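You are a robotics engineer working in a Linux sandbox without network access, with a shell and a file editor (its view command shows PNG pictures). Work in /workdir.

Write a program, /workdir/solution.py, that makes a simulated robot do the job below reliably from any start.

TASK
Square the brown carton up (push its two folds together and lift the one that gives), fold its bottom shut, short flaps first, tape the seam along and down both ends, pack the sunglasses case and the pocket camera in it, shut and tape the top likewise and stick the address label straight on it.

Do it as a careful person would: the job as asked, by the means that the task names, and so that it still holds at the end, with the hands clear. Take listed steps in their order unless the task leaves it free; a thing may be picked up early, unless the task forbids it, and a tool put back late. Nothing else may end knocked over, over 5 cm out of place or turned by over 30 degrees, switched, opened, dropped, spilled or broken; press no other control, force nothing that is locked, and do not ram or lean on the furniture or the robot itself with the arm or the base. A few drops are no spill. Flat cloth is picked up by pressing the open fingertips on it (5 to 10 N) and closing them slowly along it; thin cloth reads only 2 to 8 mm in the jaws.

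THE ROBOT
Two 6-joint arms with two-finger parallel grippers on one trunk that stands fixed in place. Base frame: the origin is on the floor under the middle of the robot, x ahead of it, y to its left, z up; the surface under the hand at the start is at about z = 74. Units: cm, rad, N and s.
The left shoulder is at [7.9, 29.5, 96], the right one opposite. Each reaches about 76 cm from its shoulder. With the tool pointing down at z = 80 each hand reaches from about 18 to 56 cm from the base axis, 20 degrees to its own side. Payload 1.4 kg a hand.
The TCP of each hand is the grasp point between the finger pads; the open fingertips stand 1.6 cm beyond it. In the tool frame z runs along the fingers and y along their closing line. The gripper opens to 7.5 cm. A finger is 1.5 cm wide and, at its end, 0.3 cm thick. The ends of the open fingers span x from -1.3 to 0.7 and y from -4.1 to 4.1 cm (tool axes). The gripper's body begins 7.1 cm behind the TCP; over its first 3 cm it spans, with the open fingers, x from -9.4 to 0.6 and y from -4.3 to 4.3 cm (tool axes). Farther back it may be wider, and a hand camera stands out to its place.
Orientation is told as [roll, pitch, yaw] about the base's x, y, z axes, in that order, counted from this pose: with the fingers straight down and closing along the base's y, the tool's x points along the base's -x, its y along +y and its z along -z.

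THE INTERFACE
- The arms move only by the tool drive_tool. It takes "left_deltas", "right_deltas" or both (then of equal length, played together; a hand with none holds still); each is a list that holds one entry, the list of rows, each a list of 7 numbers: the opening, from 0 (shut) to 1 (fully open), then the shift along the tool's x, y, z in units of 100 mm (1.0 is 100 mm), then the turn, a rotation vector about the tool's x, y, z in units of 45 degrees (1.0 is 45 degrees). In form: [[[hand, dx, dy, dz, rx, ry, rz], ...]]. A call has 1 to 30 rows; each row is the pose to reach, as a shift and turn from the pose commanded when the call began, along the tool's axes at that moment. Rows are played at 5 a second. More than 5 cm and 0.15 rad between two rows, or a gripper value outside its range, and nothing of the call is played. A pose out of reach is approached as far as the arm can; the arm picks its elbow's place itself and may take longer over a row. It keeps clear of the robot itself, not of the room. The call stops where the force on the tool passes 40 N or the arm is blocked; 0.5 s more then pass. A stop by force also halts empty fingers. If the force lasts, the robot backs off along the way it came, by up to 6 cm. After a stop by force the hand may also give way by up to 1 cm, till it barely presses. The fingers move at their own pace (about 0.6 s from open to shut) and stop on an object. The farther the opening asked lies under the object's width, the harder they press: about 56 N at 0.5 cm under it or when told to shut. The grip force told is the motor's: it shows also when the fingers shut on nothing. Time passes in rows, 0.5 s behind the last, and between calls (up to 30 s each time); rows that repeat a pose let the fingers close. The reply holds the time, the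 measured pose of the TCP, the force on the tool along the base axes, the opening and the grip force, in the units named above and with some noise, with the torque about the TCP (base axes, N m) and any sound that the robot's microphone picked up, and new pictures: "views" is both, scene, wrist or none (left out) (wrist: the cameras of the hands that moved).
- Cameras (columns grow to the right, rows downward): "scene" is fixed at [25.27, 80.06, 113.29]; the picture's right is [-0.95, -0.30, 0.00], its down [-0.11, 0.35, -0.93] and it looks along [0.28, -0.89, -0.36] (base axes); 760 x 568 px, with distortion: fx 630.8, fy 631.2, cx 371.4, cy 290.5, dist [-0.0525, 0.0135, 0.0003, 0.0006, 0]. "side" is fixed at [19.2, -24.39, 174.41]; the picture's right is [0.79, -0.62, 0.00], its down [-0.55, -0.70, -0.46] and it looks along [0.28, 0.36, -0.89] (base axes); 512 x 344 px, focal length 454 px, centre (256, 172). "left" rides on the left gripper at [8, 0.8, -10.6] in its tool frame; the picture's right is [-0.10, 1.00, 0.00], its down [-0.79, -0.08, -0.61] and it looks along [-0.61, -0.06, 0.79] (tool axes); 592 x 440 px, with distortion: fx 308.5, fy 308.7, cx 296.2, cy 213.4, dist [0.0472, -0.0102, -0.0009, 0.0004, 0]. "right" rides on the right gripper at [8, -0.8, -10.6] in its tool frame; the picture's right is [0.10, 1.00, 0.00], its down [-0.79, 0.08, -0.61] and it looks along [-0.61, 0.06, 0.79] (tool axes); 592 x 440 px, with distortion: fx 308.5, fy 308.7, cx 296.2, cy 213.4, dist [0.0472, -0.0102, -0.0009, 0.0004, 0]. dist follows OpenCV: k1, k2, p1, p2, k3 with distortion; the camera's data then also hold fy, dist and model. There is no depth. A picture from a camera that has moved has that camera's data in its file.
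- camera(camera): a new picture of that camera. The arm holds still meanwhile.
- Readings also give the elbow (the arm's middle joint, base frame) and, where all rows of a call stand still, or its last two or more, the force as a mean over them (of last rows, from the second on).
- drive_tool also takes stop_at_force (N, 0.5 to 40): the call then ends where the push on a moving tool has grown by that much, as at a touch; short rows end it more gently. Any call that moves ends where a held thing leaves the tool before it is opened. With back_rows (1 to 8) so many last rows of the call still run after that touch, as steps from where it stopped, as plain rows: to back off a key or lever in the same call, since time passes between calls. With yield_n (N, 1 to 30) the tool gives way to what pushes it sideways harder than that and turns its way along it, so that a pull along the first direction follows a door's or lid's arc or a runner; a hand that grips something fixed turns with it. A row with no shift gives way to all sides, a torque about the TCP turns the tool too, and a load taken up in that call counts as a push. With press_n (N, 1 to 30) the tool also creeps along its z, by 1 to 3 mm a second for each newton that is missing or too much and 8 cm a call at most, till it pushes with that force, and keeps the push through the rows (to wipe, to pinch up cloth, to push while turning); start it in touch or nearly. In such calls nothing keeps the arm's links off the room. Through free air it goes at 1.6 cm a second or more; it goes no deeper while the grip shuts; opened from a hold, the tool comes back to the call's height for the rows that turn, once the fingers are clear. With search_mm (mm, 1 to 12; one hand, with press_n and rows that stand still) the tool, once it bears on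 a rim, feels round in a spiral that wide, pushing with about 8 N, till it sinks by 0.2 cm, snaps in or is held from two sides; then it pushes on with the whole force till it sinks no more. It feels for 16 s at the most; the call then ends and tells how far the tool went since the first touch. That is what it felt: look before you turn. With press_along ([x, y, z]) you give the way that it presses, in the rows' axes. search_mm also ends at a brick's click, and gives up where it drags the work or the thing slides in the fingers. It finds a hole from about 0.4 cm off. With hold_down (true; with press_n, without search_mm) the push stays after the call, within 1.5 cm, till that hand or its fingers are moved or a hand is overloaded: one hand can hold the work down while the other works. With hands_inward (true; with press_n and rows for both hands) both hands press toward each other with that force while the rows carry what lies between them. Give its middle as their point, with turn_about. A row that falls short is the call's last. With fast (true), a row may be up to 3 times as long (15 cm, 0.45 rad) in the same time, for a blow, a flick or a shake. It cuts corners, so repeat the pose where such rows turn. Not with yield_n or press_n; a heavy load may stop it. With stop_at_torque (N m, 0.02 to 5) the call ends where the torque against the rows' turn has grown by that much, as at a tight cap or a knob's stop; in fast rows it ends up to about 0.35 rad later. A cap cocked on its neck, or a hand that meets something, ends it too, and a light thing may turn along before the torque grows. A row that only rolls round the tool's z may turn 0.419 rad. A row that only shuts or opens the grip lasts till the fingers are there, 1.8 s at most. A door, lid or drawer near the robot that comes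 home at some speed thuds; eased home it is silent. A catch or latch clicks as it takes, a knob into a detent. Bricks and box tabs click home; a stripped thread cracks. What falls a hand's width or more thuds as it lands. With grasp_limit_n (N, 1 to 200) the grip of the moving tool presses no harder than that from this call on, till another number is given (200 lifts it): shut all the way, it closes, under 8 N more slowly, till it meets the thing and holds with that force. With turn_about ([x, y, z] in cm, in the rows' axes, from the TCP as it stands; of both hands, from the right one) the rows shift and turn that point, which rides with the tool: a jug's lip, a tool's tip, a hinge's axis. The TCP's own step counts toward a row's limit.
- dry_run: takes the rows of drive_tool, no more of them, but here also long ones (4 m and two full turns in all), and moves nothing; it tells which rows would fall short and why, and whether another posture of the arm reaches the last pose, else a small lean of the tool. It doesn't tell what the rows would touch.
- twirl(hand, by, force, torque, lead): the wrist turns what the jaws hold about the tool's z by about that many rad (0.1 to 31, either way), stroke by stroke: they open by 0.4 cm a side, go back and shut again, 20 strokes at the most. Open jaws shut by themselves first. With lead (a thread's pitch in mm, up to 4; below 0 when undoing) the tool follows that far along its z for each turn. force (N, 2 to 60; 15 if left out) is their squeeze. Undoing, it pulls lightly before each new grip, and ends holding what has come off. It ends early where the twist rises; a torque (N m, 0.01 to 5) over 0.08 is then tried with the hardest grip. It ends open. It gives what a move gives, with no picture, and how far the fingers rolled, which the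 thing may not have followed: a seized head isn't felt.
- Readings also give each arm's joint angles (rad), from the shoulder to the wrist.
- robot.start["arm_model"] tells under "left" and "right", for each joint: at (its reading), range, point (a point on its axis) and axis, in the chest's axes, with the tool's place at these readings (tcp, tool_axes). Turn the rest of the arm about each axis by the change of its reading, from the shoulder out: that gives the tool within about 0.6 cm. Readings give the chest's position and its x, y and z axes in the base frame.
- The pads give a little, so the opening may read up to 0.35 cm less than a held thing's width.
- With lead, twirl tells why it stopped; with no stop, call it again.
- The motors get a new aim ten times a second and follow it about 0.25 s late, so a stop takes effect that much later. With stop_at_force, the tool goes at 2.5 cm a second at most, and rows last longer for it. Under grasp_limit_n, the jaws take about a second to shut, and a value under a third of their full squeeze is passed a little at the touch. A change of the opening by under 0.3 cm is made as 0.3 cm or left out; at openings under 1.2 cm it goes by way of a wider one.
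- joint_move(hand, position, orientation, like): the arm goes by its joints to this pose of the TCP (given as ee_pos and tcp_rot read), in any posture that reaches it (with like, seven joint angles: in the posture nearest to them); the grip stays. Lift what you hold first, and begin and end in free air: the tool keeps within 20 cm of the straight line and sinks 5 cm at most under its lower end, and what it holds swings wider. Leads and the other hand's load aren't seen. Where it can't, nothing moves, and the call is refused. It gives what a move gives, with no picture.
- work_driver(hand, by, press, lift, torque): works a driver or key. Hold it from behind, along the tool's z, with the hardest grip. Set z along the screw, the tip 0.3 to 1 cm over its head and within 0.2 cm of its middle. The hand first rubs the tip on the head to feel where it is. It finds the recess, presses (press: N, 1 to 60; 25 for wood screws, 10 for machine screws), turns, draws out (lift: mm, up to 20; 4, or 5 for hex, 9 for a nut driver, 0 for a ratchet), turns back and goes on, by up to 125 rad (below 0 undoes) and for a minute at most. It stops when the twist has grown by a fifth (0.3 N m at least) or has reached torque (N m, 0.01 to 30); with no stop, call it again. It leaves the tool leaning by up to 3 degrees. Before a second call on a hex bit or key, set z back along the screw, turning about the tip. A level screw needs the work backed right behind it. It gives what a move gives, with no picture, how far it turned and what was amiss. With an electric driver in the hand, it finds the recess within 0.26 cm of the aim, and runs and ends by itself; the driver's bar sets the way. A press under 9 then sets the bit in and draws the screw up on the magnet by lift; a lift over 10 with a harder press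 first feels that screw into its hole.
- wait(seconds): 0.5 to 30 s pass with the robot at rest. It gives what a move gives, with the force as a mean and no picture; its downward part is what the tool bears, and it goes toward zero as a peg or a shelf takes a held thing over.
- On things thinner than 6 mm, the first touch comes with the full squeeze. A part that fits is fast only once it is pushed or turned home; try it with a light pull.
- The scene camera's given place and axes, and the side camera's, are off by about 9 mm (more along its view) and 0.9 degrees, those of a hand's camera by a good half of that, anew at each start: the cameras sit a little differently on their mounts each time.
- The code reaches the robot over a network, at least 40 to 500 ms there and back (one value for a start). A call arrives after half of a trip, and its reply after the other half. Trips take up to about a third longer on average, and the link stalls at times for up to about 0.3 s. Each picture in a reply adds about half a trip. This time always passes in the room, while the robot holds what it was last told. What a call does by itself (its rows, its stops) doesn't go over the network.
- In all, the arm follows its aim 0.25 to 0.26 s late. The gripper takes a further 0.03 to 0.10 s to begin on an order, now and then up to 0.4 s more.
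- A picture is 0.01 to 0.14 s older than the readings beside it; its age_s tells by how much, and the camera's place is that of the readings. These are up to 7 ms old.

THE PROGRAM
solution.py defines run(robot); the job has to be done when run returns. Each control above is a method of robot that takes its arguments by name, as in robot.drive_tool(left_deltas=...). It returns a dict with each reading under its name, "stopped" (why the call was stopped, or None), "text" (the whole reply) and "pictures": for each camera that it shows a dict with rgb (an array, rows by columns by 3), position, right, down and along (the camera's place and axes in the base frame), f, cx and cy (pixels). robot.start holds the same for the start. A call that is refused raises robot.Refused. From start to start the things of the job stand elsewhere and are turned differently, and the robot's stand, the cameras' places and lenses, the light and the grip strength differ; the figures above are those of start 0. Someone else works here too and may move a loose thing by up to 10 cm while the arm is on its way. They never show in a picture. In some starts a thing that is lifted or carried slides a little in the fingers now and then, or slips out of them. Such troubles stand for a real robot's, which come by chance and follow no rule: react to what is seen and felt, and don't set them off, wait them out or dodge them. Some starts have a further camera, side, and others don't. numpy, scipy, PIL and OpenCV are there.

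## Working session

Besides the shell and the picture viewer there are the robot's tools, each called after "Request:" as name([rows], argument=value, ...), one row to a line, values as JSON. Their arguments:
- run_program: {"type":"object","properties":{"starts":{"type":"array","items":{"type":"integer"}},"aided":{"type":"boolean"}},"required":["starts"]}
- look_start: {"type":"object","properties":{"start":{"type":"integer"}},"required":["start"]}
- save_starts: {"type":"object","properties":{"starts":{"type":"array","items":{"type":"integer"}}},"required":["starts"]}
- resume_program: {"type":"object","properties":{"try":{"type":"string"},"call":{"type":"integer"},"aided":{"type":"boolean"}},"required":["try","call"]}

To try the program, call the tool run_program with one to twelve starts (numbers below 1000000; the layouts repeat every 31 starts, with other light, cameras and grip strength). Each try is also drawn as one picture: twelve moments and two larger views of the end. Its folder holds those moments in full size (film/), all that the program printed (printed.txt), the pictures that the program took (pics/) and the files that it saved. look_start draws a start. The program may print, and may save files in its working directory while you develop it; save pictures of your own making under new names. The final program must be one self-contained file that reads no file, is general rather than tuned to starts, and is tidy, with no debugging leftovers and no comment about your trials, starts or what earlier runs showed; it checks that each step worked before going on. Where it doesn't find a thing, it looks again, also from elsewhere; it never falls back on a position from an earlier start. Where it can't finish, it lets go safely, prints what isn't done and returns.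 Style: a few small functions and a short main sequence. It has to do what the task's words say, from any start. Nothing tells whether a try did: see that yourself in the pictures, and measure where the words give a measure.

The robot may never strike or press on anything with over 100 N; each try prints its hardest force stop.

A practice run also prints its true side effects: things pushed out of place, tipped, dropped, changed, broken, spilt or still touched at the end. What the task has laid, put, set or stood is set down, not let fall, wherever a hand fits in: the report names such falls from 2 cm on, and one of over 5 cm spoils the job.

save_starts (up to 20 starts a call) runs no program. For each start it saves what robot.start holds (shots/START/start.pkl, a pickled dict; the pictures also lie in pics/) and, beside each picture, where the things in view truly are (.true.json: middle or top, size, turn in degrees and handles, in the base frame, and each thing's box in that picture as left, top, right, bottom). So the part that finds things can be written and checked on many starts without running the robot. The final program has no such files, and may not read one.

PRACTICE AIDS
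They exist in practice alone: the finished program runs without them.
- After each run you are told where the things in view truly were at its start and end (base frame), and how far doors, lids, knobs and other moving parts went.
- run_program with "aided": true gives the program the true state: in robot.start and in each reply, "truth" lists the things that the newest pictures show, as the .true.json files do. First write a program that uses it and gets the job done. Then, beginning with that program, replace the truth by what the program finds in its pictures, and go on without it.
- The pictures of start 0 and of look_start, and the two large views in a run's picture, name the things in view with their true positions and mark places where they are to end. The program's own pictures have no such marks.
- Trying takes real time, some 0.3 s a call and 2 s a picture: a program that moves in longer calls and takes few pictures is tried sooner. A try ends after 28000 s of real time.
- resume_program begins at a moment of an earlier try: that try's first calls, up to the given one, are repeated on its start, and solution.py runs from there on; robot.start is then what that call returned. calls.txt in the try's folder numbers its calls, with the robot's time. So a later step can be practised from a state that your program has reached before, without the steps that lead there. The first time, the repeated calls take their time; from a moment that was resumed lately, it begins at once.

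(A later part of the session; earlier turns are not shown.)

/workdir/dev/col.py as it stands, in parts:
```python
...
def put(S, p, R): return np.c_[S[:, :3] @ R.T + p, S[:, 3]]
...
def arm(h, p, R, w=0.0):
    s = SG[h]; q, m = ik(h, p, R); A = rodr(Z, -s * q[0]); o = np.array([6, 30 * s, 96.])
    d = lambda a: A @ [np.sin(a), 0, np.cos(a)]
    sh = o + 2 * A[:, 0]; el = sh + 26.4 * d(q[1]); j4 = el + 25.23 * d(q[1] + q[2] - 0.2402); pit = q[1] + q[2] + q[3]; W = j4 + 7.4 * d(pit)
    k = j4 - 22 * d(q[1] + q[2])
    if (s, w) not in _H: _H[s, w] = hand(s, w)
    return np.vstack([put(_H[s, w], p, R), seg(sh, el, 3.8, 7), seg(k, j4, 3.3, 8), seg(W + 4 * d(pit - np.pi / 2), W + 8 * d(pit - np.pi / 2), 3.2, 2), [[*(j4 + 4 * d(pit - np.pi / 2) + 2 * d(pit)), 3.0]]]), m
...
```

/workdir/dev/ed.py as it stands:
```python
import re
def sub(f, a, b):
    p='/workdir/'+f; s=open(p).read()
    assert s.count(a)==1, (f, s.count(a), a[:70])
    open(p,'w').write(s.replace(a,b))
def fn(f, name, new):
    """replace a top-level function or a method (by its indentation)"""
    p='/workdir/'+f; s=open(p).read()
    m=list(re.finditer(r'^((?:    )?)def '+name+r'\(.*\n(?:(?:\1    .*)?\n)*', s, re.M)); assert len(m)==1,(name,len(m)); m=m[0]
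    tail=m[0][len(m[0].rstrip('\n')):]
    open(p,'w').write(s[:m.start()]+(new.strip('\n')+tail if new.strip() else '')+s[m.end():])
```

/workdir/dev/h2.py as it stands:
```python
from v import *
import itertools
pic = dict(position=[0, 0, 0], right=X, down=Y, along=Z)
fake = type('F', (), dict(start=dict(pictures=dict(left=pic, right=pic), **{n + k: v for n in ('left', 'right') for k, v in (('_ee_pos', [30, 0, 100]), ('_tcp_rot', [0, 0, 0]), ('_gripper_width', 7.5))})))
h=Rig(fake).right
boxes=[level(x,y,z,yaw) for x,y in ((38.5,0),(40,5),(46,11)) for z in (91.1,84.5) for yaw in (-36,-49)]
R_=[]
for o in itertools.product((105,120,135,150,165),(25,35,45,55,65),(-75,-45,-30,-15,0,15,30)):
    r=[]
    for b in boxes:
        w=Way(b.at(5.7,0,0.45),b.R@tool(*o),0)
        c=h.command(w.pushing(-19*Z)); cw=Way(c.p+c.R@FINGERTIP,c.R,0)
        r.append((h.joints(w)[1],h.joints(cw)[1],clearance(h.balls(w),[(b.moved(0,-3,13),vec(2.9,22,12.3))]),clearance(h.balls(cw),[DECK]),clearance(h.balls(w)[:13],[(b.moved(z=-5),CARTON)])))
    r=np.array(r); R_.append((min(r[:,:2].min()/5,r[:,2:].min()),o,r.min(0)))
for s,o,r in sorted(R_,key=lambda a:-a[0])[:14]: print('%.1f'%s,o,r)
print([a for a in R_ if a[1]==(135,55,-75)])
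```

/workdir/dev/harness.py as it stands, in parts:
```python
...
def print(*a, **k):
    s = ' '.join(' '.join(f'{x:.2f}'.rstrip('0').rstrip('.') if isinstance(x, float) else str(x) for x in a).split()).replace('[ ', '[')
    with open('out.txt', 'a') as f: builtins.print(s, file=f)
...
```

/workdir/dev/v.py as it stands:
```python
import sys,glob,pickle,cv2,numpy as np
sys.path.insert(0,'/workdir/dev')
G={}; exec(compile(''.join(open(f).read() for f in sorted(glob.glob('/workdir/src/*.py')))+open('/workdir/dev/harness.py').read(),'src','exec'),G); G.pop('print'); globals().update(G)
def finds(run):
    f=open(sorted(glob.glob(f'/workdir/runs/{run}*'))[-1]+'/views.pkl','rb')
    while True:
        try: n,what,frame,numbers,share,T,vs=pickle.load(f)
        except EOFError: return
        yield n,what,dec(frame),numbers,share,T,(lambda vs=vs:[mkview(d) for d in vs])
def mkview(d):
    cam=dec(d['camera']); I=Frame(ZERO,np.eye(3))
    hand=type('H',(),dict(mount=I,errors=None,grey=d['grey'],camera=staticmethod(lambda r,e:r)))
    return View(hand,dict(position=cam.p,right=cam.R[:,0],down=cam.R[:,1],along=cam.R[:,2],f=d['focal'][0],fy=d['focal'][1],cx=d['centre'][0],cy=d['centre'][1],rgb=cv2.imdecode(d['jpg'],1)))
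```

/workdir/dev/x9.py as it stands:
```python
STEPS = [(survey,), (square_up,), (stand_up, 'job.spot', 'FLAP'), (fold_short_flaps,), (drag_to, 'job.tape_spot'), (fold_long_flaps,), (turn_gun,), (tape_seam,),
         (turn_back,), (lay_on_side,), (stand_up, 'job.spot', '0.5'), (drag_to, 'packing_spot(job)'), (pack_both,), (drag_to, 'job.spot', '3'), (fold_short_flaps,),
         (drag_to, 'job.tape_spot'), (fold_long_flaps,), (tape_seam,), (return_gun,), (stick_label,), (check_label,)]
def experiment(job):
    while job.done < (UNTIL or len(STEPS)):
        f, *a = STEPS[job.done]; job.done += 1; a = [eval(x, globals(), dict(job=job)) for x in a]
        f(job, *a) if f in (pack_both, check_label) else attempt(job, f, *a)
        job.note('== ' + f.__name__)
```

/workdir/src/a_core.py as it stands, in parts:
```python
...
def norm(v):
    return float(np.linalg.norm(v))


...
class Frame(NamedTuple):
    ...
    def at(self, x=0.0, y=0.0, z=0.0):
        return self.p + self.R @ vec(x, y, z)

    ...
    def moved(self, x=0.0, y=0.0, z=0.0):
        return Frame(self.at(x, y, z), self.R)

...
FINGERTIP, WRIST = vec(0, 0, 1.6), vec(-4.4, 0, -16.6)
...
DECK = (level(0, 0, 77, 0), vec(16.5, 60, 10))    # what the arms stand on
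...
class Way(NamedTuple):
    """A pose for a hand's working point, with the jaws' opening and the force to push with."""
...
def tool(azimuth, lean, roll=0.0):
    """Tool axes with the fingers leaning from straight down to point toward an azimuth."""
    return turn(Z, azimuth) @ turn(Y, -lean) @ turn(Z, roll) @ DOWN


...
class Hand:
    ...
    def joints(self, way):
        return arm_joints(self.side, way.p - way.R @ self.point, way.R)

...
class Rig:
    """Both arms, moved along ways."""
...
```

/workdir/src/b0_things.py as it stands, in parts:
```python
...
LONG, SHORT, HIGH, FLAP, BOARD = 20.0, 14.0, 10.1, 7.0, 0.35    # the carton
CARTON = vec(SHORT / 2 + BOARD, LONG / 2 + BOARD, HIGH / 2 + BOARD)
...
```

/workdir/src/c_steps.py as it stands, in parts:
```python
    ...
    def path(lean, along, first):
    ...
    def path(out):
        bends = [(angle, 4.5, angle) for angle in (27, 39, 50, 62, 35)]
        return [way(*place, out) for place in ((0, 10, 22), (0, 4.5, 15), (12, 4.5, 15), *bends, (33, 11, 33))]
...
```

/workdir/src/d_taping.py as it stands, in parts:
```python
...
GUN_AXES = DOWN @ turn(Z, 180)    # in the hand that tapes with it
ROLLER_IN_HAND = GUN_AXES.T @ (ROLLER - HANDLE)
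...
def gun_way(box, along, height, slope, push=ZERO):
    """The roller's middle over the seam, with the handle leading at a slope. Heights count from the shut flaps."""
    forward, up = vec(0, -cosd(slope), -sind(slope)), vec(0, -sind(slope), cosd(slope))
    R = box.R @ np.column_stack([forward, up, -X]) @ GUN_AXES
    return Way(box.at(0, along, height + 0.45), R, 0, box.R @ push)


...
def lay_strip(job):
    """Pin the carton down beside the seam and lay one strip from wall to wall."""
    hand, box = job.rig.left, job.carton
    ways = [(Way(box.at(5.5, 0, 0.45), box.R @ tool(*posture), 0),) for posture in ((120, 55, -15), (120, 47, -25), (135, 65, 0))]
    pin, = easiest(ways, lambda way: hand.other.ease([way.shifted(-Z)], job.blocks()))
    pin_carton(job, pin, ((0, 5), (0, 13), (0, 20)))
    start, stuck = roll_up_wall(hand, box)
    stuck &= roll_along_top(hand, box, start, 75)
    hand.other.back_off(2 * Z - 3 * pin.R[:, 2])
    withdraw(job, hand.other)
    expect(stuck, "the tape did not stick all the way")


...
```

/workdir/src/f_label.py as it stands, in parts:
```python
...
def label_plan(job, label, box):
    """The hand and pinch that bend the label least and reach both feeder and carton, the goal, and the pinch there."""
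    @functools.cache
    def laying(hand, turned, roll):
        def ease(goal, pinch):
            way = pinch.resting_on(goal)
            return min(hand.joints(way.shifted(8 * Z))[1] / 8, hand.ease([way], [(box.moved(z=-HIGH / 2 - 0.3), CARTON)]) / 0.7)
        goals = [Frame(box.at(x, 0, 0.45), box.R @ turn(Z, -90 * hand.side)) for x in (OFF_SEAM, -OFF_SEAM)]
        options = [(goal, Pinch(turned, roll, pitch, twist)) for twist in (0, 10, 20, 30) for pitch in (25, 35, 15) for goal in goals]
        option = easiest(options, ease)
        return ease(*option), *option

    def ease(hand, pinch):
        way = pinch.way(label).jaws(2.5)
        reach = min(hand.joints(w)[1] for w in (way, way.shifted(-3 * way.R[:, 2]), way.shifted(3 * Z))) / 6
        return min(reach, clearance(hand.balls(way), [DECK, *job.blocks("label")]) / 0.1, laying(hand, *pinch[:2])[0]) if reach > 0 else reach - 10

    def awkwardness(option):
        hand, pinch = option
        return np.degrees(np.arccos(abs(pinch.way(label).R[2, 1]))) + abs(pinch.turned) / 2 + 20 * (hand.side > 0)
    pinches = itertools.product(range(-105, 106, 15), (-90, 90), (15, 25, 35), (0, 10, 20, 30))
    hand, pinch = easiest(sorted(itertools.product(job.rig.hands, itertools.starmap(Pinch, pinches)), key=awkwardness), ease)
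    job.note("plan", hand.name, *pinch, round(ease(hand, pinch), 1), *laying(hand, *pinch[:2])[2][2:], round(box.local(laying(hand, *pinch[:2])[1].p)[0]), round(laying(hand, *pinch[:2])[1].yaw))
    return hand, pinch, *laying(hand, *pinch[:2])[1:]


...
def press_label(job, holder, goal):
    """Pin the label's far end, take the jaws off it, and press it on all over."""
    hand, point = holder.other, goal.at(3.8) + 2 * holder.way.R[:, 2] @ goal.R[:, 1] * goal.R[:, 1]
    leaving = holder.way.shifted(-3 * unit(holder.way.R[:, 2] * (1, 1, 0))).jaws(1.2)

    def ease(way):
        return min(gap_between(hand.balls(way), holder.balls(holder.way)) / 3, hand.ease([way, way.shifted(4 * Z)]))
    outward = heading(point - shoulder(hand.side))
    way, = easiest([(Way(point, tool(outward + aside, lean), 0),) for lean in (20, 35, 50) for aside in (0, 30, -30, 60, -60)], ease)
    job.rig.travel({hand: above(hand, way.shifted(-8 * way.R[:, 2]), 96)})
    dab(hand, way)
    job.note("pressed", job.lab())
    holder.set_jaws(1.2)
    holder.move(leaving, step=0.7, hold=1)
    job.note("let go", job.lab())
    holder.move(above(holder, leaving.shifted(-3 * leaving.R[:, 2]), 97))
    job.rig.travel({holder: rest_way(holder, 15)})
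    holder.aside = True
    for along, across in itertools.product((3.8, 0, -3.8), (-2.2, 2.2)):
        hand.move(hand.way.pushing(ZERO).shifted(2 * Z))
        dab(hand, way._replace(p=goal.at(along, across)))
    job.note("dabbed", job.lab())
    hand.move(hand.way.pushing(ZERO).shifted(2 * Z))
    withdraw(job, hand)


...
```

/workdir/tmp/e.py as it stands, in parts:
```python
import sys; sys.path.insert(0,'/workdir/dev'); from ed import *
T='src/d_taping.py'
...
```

```bash
cd /workdir && python3 - <<'E'
import sys; sys.path.insert(0,'/workdir/dev')
from ed import *
f='src/f_label.py'
sub(f,'[DECK, *job.blocks("label")]','blocks')
sub(f,'''and the pinch there."""
''','''and the pinch there."""
    blocks = [DECK, (box.moved(z=-HIGH / 2), CARTON + 1), *job.blocks("label")]

''')
E
Q=crease,flaps dev/mk x9.py; dev/mock 2>&1 | cut -c1-300 | tail -20
```

```text
 | AttributeError: 'NoneType' object has no attribute 'light' |   File "sol", line 1266, in seam_gapes |   File "sol", line 1276, in look_along_seam |   File "sol", line 1308, in fold_long_flaps |   File "sol", line 978, in attempt |   File "sol", line 1938, in experiment
 | AttributeError: 'NoneType' object has no attribute 'light' |   File "sol", line 1266, in seam_gapes |   File "sol", line 1276, in look_along_seam |   File "sol", line 1308, in fold_long_flaps |   File "sol", line 978, in attempt |   File "sol", line 1938, in experiment
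 | AttributeError: 'NoneType' object has no attribute 'light' |   File "sol", line 1266, in seam_gapes |   File "sol", line 1276, in look_along_seam |   File "sol", line 1308, in fold_long_flaps |   File "sol", line 978, in attempt |   File "sol", line 1938, in experiment
 | AttributeError: 'NoneType' object has no attribute 'light' |   File "sol", line 1266, in seam_gapes |   File "sol", line 1276, in look_along_seam |   File "sol", line 1308, in fold_long_flaps |   File "sol", line 978, in attempt |   File "sol", line 1938, in experiment
 | AttributeError: 'NoneType' object has no attribute 'light' |   File "sol", line 1266, in seam_gapes |   File "sol", line 1276, in look_along_seam |   File "sol", line 1308, in fold_long_flaps |   File "sol", line 978, in attempt |   File "sol", line 1938, in experiment
 | AttributeError: 'NoneType' object has no attribute 'light' |   File "sol", line 1266, in seam_gapes |   File "sol", line 1276, in look_along_seam |   File "sol", line 1308, in fold_long_flaps |   File "sol", line 978, in attempt |   File "sol", line 1938, in experiment
 | AttributeError: 'NoneType' object has no attribute 'light' |   File "sol", line 1266, in seam_gapes |   File "sol", line 1276, in look_along_seam |   File "sol", line 1308, in fold_long_flaps |   File "sol", line 978, in attempt |   File "sol", line 1938, in experiment
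 | AttributeError: 'NoneType' object has no attribute 'light' |   File "sol", line 1266, in seam_gapes |   File "sol", line 1276, in look_along_seam |   File "sol", line 1308, in fold_long_flaps |   File "sol", line 978, in attempt |   File "sol", line 1938, in experiment
 | AttributeError: 'NoneType' object has no attribute 'light' |   File "sol", line 1266, in seam_gapes |   File "sol", line 1276, in look_along_seam |   File "sol", line 1308, in fold_long_flaps |   File "sol", line 978, in attempt |   File "sol", line 1938, in experiment
 | AttributeError: 'NoneType' object has no attribute 'light' |   File "sol", line 1266, in seam_gapes |   File "sol", line 1276, in look_along_seam |   File "sol", line 1308, in fold_long_flaps |   File "sol", line 978, in attempt |   File "sol", line 1938, in experiment
 | AttributeError: 'NoneType' object has no attribute 'light' |   File "sol", line 1266, in seam_gapes |   File "sol", line 1276, in look_along_seam |   File "sol", line 1308, in fold_long_flaps |   File "sol", line 978, in attempt |   File "sol", line 1938, in experiment
 | AttributeError: 'NoneType' object has no attribute 'light' |   File "sol", line 1266, in seam_gapes |   File "sol", line 1276, in look_along_seam |   File "sol", line 1308, in fold_long_flaps |   File "sol", line 978, in attempt |   File "sol", line 1938, in experiment
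 | AttributeError: 'NoneType' object has no attribute 'light' |   File "sol", line 1266, in seam_gapes |   File "sol", line 1276, in look_along_seam |   File "sol", line 1308, in fold_long_flaps |   File "sol", line 978, in attempt |   File "sol", line 1938, in experiment
 | AttributeError: 'NoneType' object has no attribute 'light' |   File "sol", line 1266, in seam_gapes |   File "sol", line 1276, in look_along_seam |   File "sol", line 1308, in fold_long_flaps |   File "sol", line 978, in attempt |   File "sol", line 1938, in experiment
 | AttributeError: 'NoneType' object has no attribute 'light' |   File "sol", line 1266, in seam_gapes |   File "sol", line 1276, in look_along_seam |   File "sol", line 1308, in fold_long_flaps |   File "sol", line 978, in attempt |   File "sol", line 1938, in experiment
calls 130 seconds 207.0
stand_up r.deck 11 17:-0.4@1163 3:-0.3@1162 6:-0.3@1162 19:-0.3@1163 30:-0.3@1162
fold_long_flaps r.reach 1 8:0.2@1296
crease_walls l.things 1 18:-0.4@1104
push l.deck 1 19:-0.2@1059
```

```bash
cd /workdir && cat dev/mock | cut -c1-330
```

```text
#!/usr/bin/env python3
# mock [layouts]: plays solution.py on an ideal robot; reports the worst reach margin and gaps per step
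import sys,os,pickle,builtins,glob,json,inspect
import numpy as np
sys.path.insert(0,'/workdir/dev'); import col
os.makedirs('/workdir/tmp/dry',exist_ok=True); os.chdir('/workdir/tmp/dry')
M={}; exec(compile(open('/workdir/solution.py').read(),'sol','exec'),M); M['MOCK']=True; M['RESUME']=None; M['print']=lambda *a,**k: print(*a) if 'Traceback' in str(a[0]) or 'File' in str(a[0]) else None
Z=M['Z']; vec=M['vec']; Frame=M['Frame']
class Mock:
    def __init__(s,n):
        s.start=pickle.load(open(f'/workdir/shots/{n}/start.pkl','rb')); S=col.scene(n); T=S['T']
        if 'blue tape gun' not in T:
            p=S['c']+S['Q']@[0,10,0]; T['blue tape gun']={'name':'blue tape gun','centre':[S['c'][0]+3,p[1]+abs(S['Q'][1,0])*12+11,78.1],'yaw':0}
        s.n=n; s.start['truth']=list(T.values()); s.r={k:v for k,v in s.start.items() if k!='truth'}; s.worst={}; s.S=S; s.calls=0; s.pushed={}; s.rows=0
        s.c={h:(np.array(s.r[h+'_ee_pos']),col.rpy2R(s.r[h+'_tcp_rot']),7.5) for h in col.HANDS}
    def low(s,kind,v,lim):
        if v<lim:
            st=[f for f in inspect.stack(0) if f.filename=='sol' and 'job' in f.frame.f_locals and f.function not in('call','approach','withdraw','step','run','experiment')]
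            k=(st[0].function if st else '-',kind); 
            if v<s.worst.get(k,(99,))[0]: s.worst[k]=(round(float(v),1),st[0].lineno if st else 0)
    def drive_tool(s,**kw):
        s.calls+=1; job=inspect.stack(0)[2].frame.f_locals['self'].job; rig=job.rig
        rows={h:kw[h+'_deltas'][0] for h in col.HANDS if h+'_deltas' in kw}; c0=dict(s.c); n=len(next(iter(rows.values()))); s.rows+=n+3
        for i in range(n):
            for h,rr in rows.items():
                p0,R0,_=c0[h]; s.c[h]=(p0+R0@np.array(rr[i][1:4])*10,R0@M['matrix'](np.array(rr[i][4:])*np.pi/4),round(rr[i][0]*7.5))
            if i%2 and i<n-1: continue
            A={}
            for h,H in zip(col.HANDS,rig.hands):
                A[h],m=col.arm(h,*s.c[h])
                if h in rows:
                    s.low(h[0]+'.reach',M['arm_joints'](H.side,*s.c[h][:2])[1],3)
                    N=A[h][np.linalg.norm(A[h][:,:3]-s.c[h][0],axis=1)<26]; s.low(h[0]+'.deck',M['clearance'](N,[M['DECK']]),0.5)
                    if not H.way.push.any() and not s.pushed.get(h):
                        B=A[h]
                        if h=='left' and np.linalg.norm(H.point)>10: B=np.vstack([B,col.put(col.GUN,s.c[h][0]+s.c[h][1]@H.point,s.c[h][1]@M['GUN_AXES'])]); A[h]=B
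                        B=B[np.linalg.norm(B[:,:3]-s.c[h][0],axis=1)>(3+s.c[h][2]/3 if 'grasp_limit_n' not in kw else 9)]
                        if job.leaflet and not H.load: s.low(h[0]+'.things',M['clearance'](B,job.blocks()),0)
                        N=B[np.linalg.norm(B[:,:3]-s.c[h][0],axis=1)<26]
                        s.low(h[0]+'.table',(B[:,2]-B[:,3]).min()-74,0.5)
                        s.low(h[0]+'.leaflet',M['clearance'](N,[(Frame(vec(max(62,s.S['c'][0]+17)+6.3,s.S['c'][1]-7,87),M['turn'](M['Y'],25)),vec(0.3,24,15))]),0.5)
            if len(rows)==2 or not any(H.way.push.any() for H in rig.hands) or 1:
                if not all(H.way.push.any() for H in rig.hands): s.low('arms',col.gap(A['left'],A['right']),1)
        for h,H in zip(col.HANDS,rig.hands):
            s.pushed[h]=H.way.push.any(); s.r[h+'_ee_pos']=list(H.way.p-H.way.R@H.point); s.r[h+'_tcp_rot']=list(col.R2rpy(H.way.R)); s.r[h+'_gripper_width']=H.way.grip
        s.r.update(stopped=None,text='',pictures={}); return dict(s.r)
    def wait(s,**kw): return dict(s.r,stopped=None,text='')
    def camera(s,camera): return dict(stopped=None,text='',pictures={camera:None})
EDGES=[29.3, 24, 22, 24, 29.3, 26, 28, 30, 35, 28, 34.3, 29.3, 28.3, 30, 29.3, 24, 27, 29, 29.5, 22, 26, 29.8, 18, 30.5, 23, 23, 19.5, 26, 26, 18, 30]
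def find(job,what,model,guess,hands,*a,**k):
    T=job.rig.T; lv=M['level']
    if job.leaflet is None: t=M['true_frame'](T,what); guess=lv(*t.p[:2],guess.p[2],t.yaw)
    if len(hands)==1:
        h,w=M['next_viewpoint'](job,hands,guess.p,[]); job.rig.travel({h:w,h.other:M['rest_way'](h.other,15)})
    job.rig.travel({h:M['rest_way'](h) for h in job.rig.hands})
    S=k.get('shapes',[()]); job.k=getattr(job,'k',0)+(len(S)>1)
    return guess,S[(0,0,2,-1)[min(job.k,3)] if len(S)>1 else -1],[]
def know(job):
    S=job.rig.robot.S; job.carton=M['level'](*S['c'][:2],74,S['yaw']); job.rig.travel({h:M['above'](h,h.way,103) for h in job.rig.hands}); return job.rig.robot.n
M['Job'].expect_unmoved=lambda *a:None; M['take_views']=lambda *a:[None]; M['TrueJob'].seen=lambda *a:None; M['fit']=lambda sc,g,*a:(g*0,[1]); M['locate']=lambda m,b,*a:(b,vec(0,88,88,53,53),1); Mock.Refused=KeyError
M['Job'].find=find; M['get_to_know_arms']=know; M['table_edge']=EDGES.__getitem__; M['Job'].find_hanging_label=lambda job,hand,guess:guess
def note(job,tag,*a):
    if tag in os.environ.get('TAGS','').split(): print(job.rig.robot.n,tag,*[round(float(x),1) if isinstance(x,float) else x for x in a])
M['TrueJob'].note=note
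W={}
M["Rig"].T0=1
def one(n):
    m=Mock(n); M['run'](m); return n,m.worst,m.calls,m.rows
import multiprocessing as mp
for n,w,calls,rows in mp.Pool(os.cpu_count()).map(one,[int(a) for a in sys.argv[1:]] or range(31)):
    for k,v in w.items(): W.setdefault(k,[]).append((v[0],n,v[1]))
print('calls',calls,'seconds',rows/5)
for k,v in W.items(): v.sort(); print(*k,len(v),' '.join(f'{n}:{x}@{l}' for x,n,l in v[:5]))
```

```bash
cd /workdir && sed -i "s/^M\['Job'\].find=find;/M['seam_gapes']=lambda *a:True; M['Job'].find=find;/" dev/mock && dev/mock 2>&1 | cut -c1-200 | sort | uniq | tail -16
```

```text
calls 536 seconds 898.8
crease_walls l.things 1 18:-0.4@1104
fold_long_flaps r.reach 1 8:0.2@1296
grip_gun l.things 31 4:-0.2@1389 14:-0.2@1389 21:-0.2@1389 0:-0.1@1389 1:-0.1@1389
lay_label r.reach 1 0:-35.2@1795
lay_strip arms 31 7:-0.3@1559 13:-0.3@1559 30:-0.3@1559 11:-0.2@1559 18:0.0@1559
press_label arms 2 25:-1.3@1820 5:-0.7@1820
press_label r.reach 1 0:-32.1@1816
push l.deck 1 19:-0.2@1059
release_gun l.things 31 0:-1.5@1401 1:-1.5@1401 2:-1.5@1401 3:-1.5@1401 4:-1.5@1401
stand_up r.deck 11 17:-0.4@1163 3:-0.3@1162 6:-0.3@1162 19:-0.3@1163 30:-0.3@1162
take_item r.reach 2 0:1.7@1637 9:2.0@1632
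take_item r.things 2 0:-0.9@1632 23:-0.3@1632
```

```bash
cd /workdir && sed -n '1559p;1820p' solution.py; sed -i 's/(box.moved(z=-HIGH \/ 2), CARTON + 1), \*job/(box.moved(z=-HIGH \/ 2), CARTON), *job/' src/f_label.py; Q=crease,flaps dev/mk x9.py; TAGS=plan dev/mock 0 25 5 2>&1 | cut -c1-200 | grep -v gun; sed -i 's/(box.moved(z=-HIGH \/ 2), CARTON), \*job/*job/' solution.py;  TAGS=plan dev/mock 0 25 5 2>&1 | cut -c1-200 | grep -v gun; grep -n "def arm" -A14 dev/col.py | cut -c1-250
```

```text
    start, stuck = roll_up_wall(hand, box)
    job.rig.travel({holder: rest_way(holder, 15)})
25 plan right -60 90 35 30 1.1 25 10 2 48
5 plan right -60 90 35 30 1.1 25 10 2 48
0 plan left 105 90 15 30 0.6 15 20 2 -132
calls 537 seconds 908.0
lay_strip arms 3 25:0.1@1559 0:0.2@1559 5:0.7@1559
take_item r.reach 1 0:1.7@1637
take_item r.things 1 0:-0.9@1632
press_label arms 2 25:-1.3@1820 5:-0.7@1820
stand_up r.deck 1 5:0.1@1162
0 plan left 105 90 15 20 1.4 15 20 2 -132
25 plan left 90 90 15 0 1.4 25 20 2 -132
5 plan left 60 90 15 0 1.4 25 0 -2 -132
calls 536 seconds 900.8
lay_strip arms 3 25:0.1@1559 0:0.2@1559 5:0.7@1559
take_item r.reach 1 0:1.7@1637
take_item r.things 1 0:-0.9@1632
stand_up r.deck 1 5:0.1@1162
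25:def arm(h, p, R, w=0.0):
26-    s = SG[h]; q, m = ik(h, p, R); A = rodr(Z, -s * q[0]); o = np.array([6, 30 * s, 96.])
27-    d = lambda a: A @ [np.sin(a), 0, np.cos(a)]
28-    sh = o + 2 * A[:, 0]; el = sh + 26.4 * d(q[1]); j4 = el + 25.23 * d(q[1] + q[2] - 0.2402); pit = q[1] + q[2] + q[3]; W = j4 + 7.4 * d(pit)
29-    k = j4 - 22 * d(q[1] + q[2])
30-    if (s, w) not in _H: _H[s, w] = hand(s, w)
31-    return np.vstack([put(_H[s, w], p, R), seg(sh, el, 3.8, 7), seg(k, j4, 3.3, 8), seg(W + 4 * d(pit - np.pi / 2), W + 8 * d(pit - np.pi / 2), 3.2, 2), [[*(j4 + 4 * d(pit - np.pi / 2) + 2 * d(pit)), 3.0]]]), m
32-GUN = np.vstack([seg([0, 0, -1.5], [0, 0, 1.5], 1.3, 3), seg([-1, 1.8, -1.7], [-1, 1.8, 1.7], 1.1, 3), seg([-2, 0.5, -2.2], [-6, 2, -2.2], 1.0, 3), seg([-18.5, 3.4, 0], [-28.3, 3.4, 0], 1.8, 6), [[-10.1, 6.1, 0, 2.9]]] +
33-                [[[-10.1 + 3.7 * np.cos(a), 6.1 + 3.7 * np.sin(a), w, 1.7]] for a in np.arange(0, 6.28, 0.6) for w in (-1.3, 1.3)])
34-def gap(A, B):
35-    return (np.linalg.norm(A[:, None, :3] - B[None, :, :3], axis=2) - A[:, None, 3] - B[None, :, 3]).min()
36-def box_gap(A, c, Q, half):
37-    d = np.abs((A[:, :3] - c) @ Q) - half
38-    return (np.linalg.norm(np.maximum(d, 0), axis=1) + np.minimum(d.max(1), 0) - A[:, 3]).min()
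39-def gun_frame(t, beta):
```

```bash
cd /workdir/dev && cat >> h2.py <<'E'
import col
L=Rig(fake).left; L.point=ROLLER_IN_HAND
for o in [(135,55,-75),(120,55,-15),(120,47,-25),(135,65,0),(120,55,-30),(127,57,-10),(135,55,0),(130,55,-20)]:
    r=[]
    for b in boxes:
        w=Way(b.at(5.5,0,0.45),b.R@tool(*o),0); A,m=col.arm('right',w.p-w.R@FINGERTIP,w.R,0)
        best=(99,)
        for g in [(0,4,60),(-7,4,70),(-13.5,3.5,80),(-13.5,-4.5,80),(-9,1.15,75),(-3,1.15,62),(3,1.15,50)]:
            gw=gun_way(b,*g); B=np.vstack([col.arm('left',gw.p-gw.R@L.point,gw.R,2)[0],col.put(col.GUN,gw.p,gw.R@GUN_AXES)])
            D=np.linalg.norm(A[:,None,:3]-B[None,:,:3],axis=2)-A[:,None,3]-B[None,:,3]; i,j=np.unravel_index(D.argmin(),D.shape)
            best=min(best,(round(D.min(),1),g,i-len(A),j-len(B)))
        r.append((*best,round(h.joints(w)[1])))
    print(o,min(r),min(x[-1] for x in r))
E
python3 h2.py | tail -8
```

```text
(135, 55, -75) (np.float64(3.4), (-3, 1.15, 62), np.int64(-36), np.int64(-38), -7) -7
(120, 55, -15) (np.float64(1.2), (0, 4, 60), np.int64(-40), np.int64(-22), 19) 19
(120, 47, -25) (np.float64(1.3), (-7, 4, 70), np.int64(-37), np.int64(-31), 8) 8
(135, 65, 0) (np.float64(1.9), (-7, 4, 70), np.int64(-40), np.int64(-30), 14) 14
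(120, 55, -30) (np.float64(1.7), (-7, 4, 70), np.int64(-37), np.int64(-32), 17) 17
(127, 57, -10) (np.float64(1.3), (0, 4, 60), np.int64(-40), np.int64(-22), 15) 15
(135, 55, 0) (np.float64(0.7), (-3, 1.15, 62), np.int64(-40), np.int64(-23), 5) 5
(130, 55, -20) (np.float64(2.2), (0, 4, 60), np.int64(-40), np.int64(-2), 6) 6
```

```bash
cd /workdir/dev && sed -i 's/^for o in \[(135,55,-75).*/for o in [(122,60,-28),(120,52,-35),(125,60,-20),(120,60,-35),(135,65,-8)]:/' h2.py && python3 h2.py | tail -5; cd ..; sed -i 's/((120, 55, -15), (120, 47, -25), (135, 65, 0))/((122, 60, -28), (120, 52, -35), (135, 65, -8))/' src/d_taping.py; Q=crease,flaps dev/mk x9.py; TAGS=plan dev/mock 2>&1 | cut -c1-150 | grep -v gun | sort -n | tr '\n' ';' | sed 's/ plan//g'
```

```text
(122, 60, -28) (np.float64(2.1), (-7, 4, 70), np.int64(-37), np.int64(-32), 21) 21
(120, 52, -35) (np.float64(1.8), (-7, 4, 70), np.int64(-37), np.int64(-31), 13) 13
(125, 60, -20) (np.float64(2.3), (-7, 4, 70), np.int64(-37), np.int64(-32), 18) 18
(120, 60, -35) (np.float64(2.0), (-7, 4, 70), np.int64(-37), np.int64(-32), 22) 22
(135, 65, -8) (np.float64(2.6), (-3, 1.15, 62), np.int64(-29), np.int64(-32), 12) 12
calls 536 seconds 898.0;crease_walls l.things 1 18:-0.4@1104;fold_long_flaps r.reach 1 8:0.2@1296;lay_strip arms 6 7:0.7@1559 13:0.7@1559 30:0.7@1559 11:0.9@1559 26:0.9@1559;press_label arms 2 25:-1.3@1820 5:-0.7@1820;push l.deck 1 19:-0.2@1059;stand_up r.deck 11 17:-0.4@1163 3:-0.3@1162 6:-0.3@1162 19:-0.3@1163 30:-0.3@1162;take_item r.reach 2 0:1.7@1637 9:2.0@1632;take_item r.things 2 0:-0.9@1632 23:-0.3@1632;4 right 0 -90 15 0 1.4 25 0 2 48;5 right -60 90 35 30 1.1 25 10 2 48;6 right 0 -90 15 10 1.4 25 0 2 48;7 right 0 -90 15 0 1.3 25 0 2 48;12 right 0 90 15 0 1.4 25 0 2 48;13 right 0 -90 15 0 1.4 25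 0 2 48;14 right 0 -90 15 0 1.4 25 0 2 48;15 right 0 -90 15 0 1.1 25 0 2 48;16 right -15 -90 15 0 1.4 25 0 2 48;17 right 0 -90 15 0 1.4 25 0 2 48;18 right -30 -90 15 0 1.4 25 0 2 48;19 right 15 90 15 0 1.4 25 0 2 48;24 right 30 -90 35 30 1.2 25 0 2 48;25 right -60 90 35 30 1.1 25 10 2 48;26 right 0 90 15 0 1.4 25 0 2 48;27 right 0 90 15 0 1.4 25 0 2 48;
```

```bash
cd /workdir; sed -i 's/holder.move(above(holder, leaving.shifted(-3 \* leaving.R\[:, 2\]), 97))/holder.move(above(holder, leaving.shifted(-4 * leaving.R[:, 2] - 5 * goal.R[:, 0]), 97))/' src/f_label.py; sed -i 's/for x in a\])$/for x in a],flush=True)/' dev/mock; Q=crease,flaps dev/mk x9.py; TAGS=plan dev/mock 2>&1 | cut -c1-150 | grep -E "label|plan|Err" | sort -n | tr '\n' ';' | sed 's/ plan//g'
```

```text
(no output)
```

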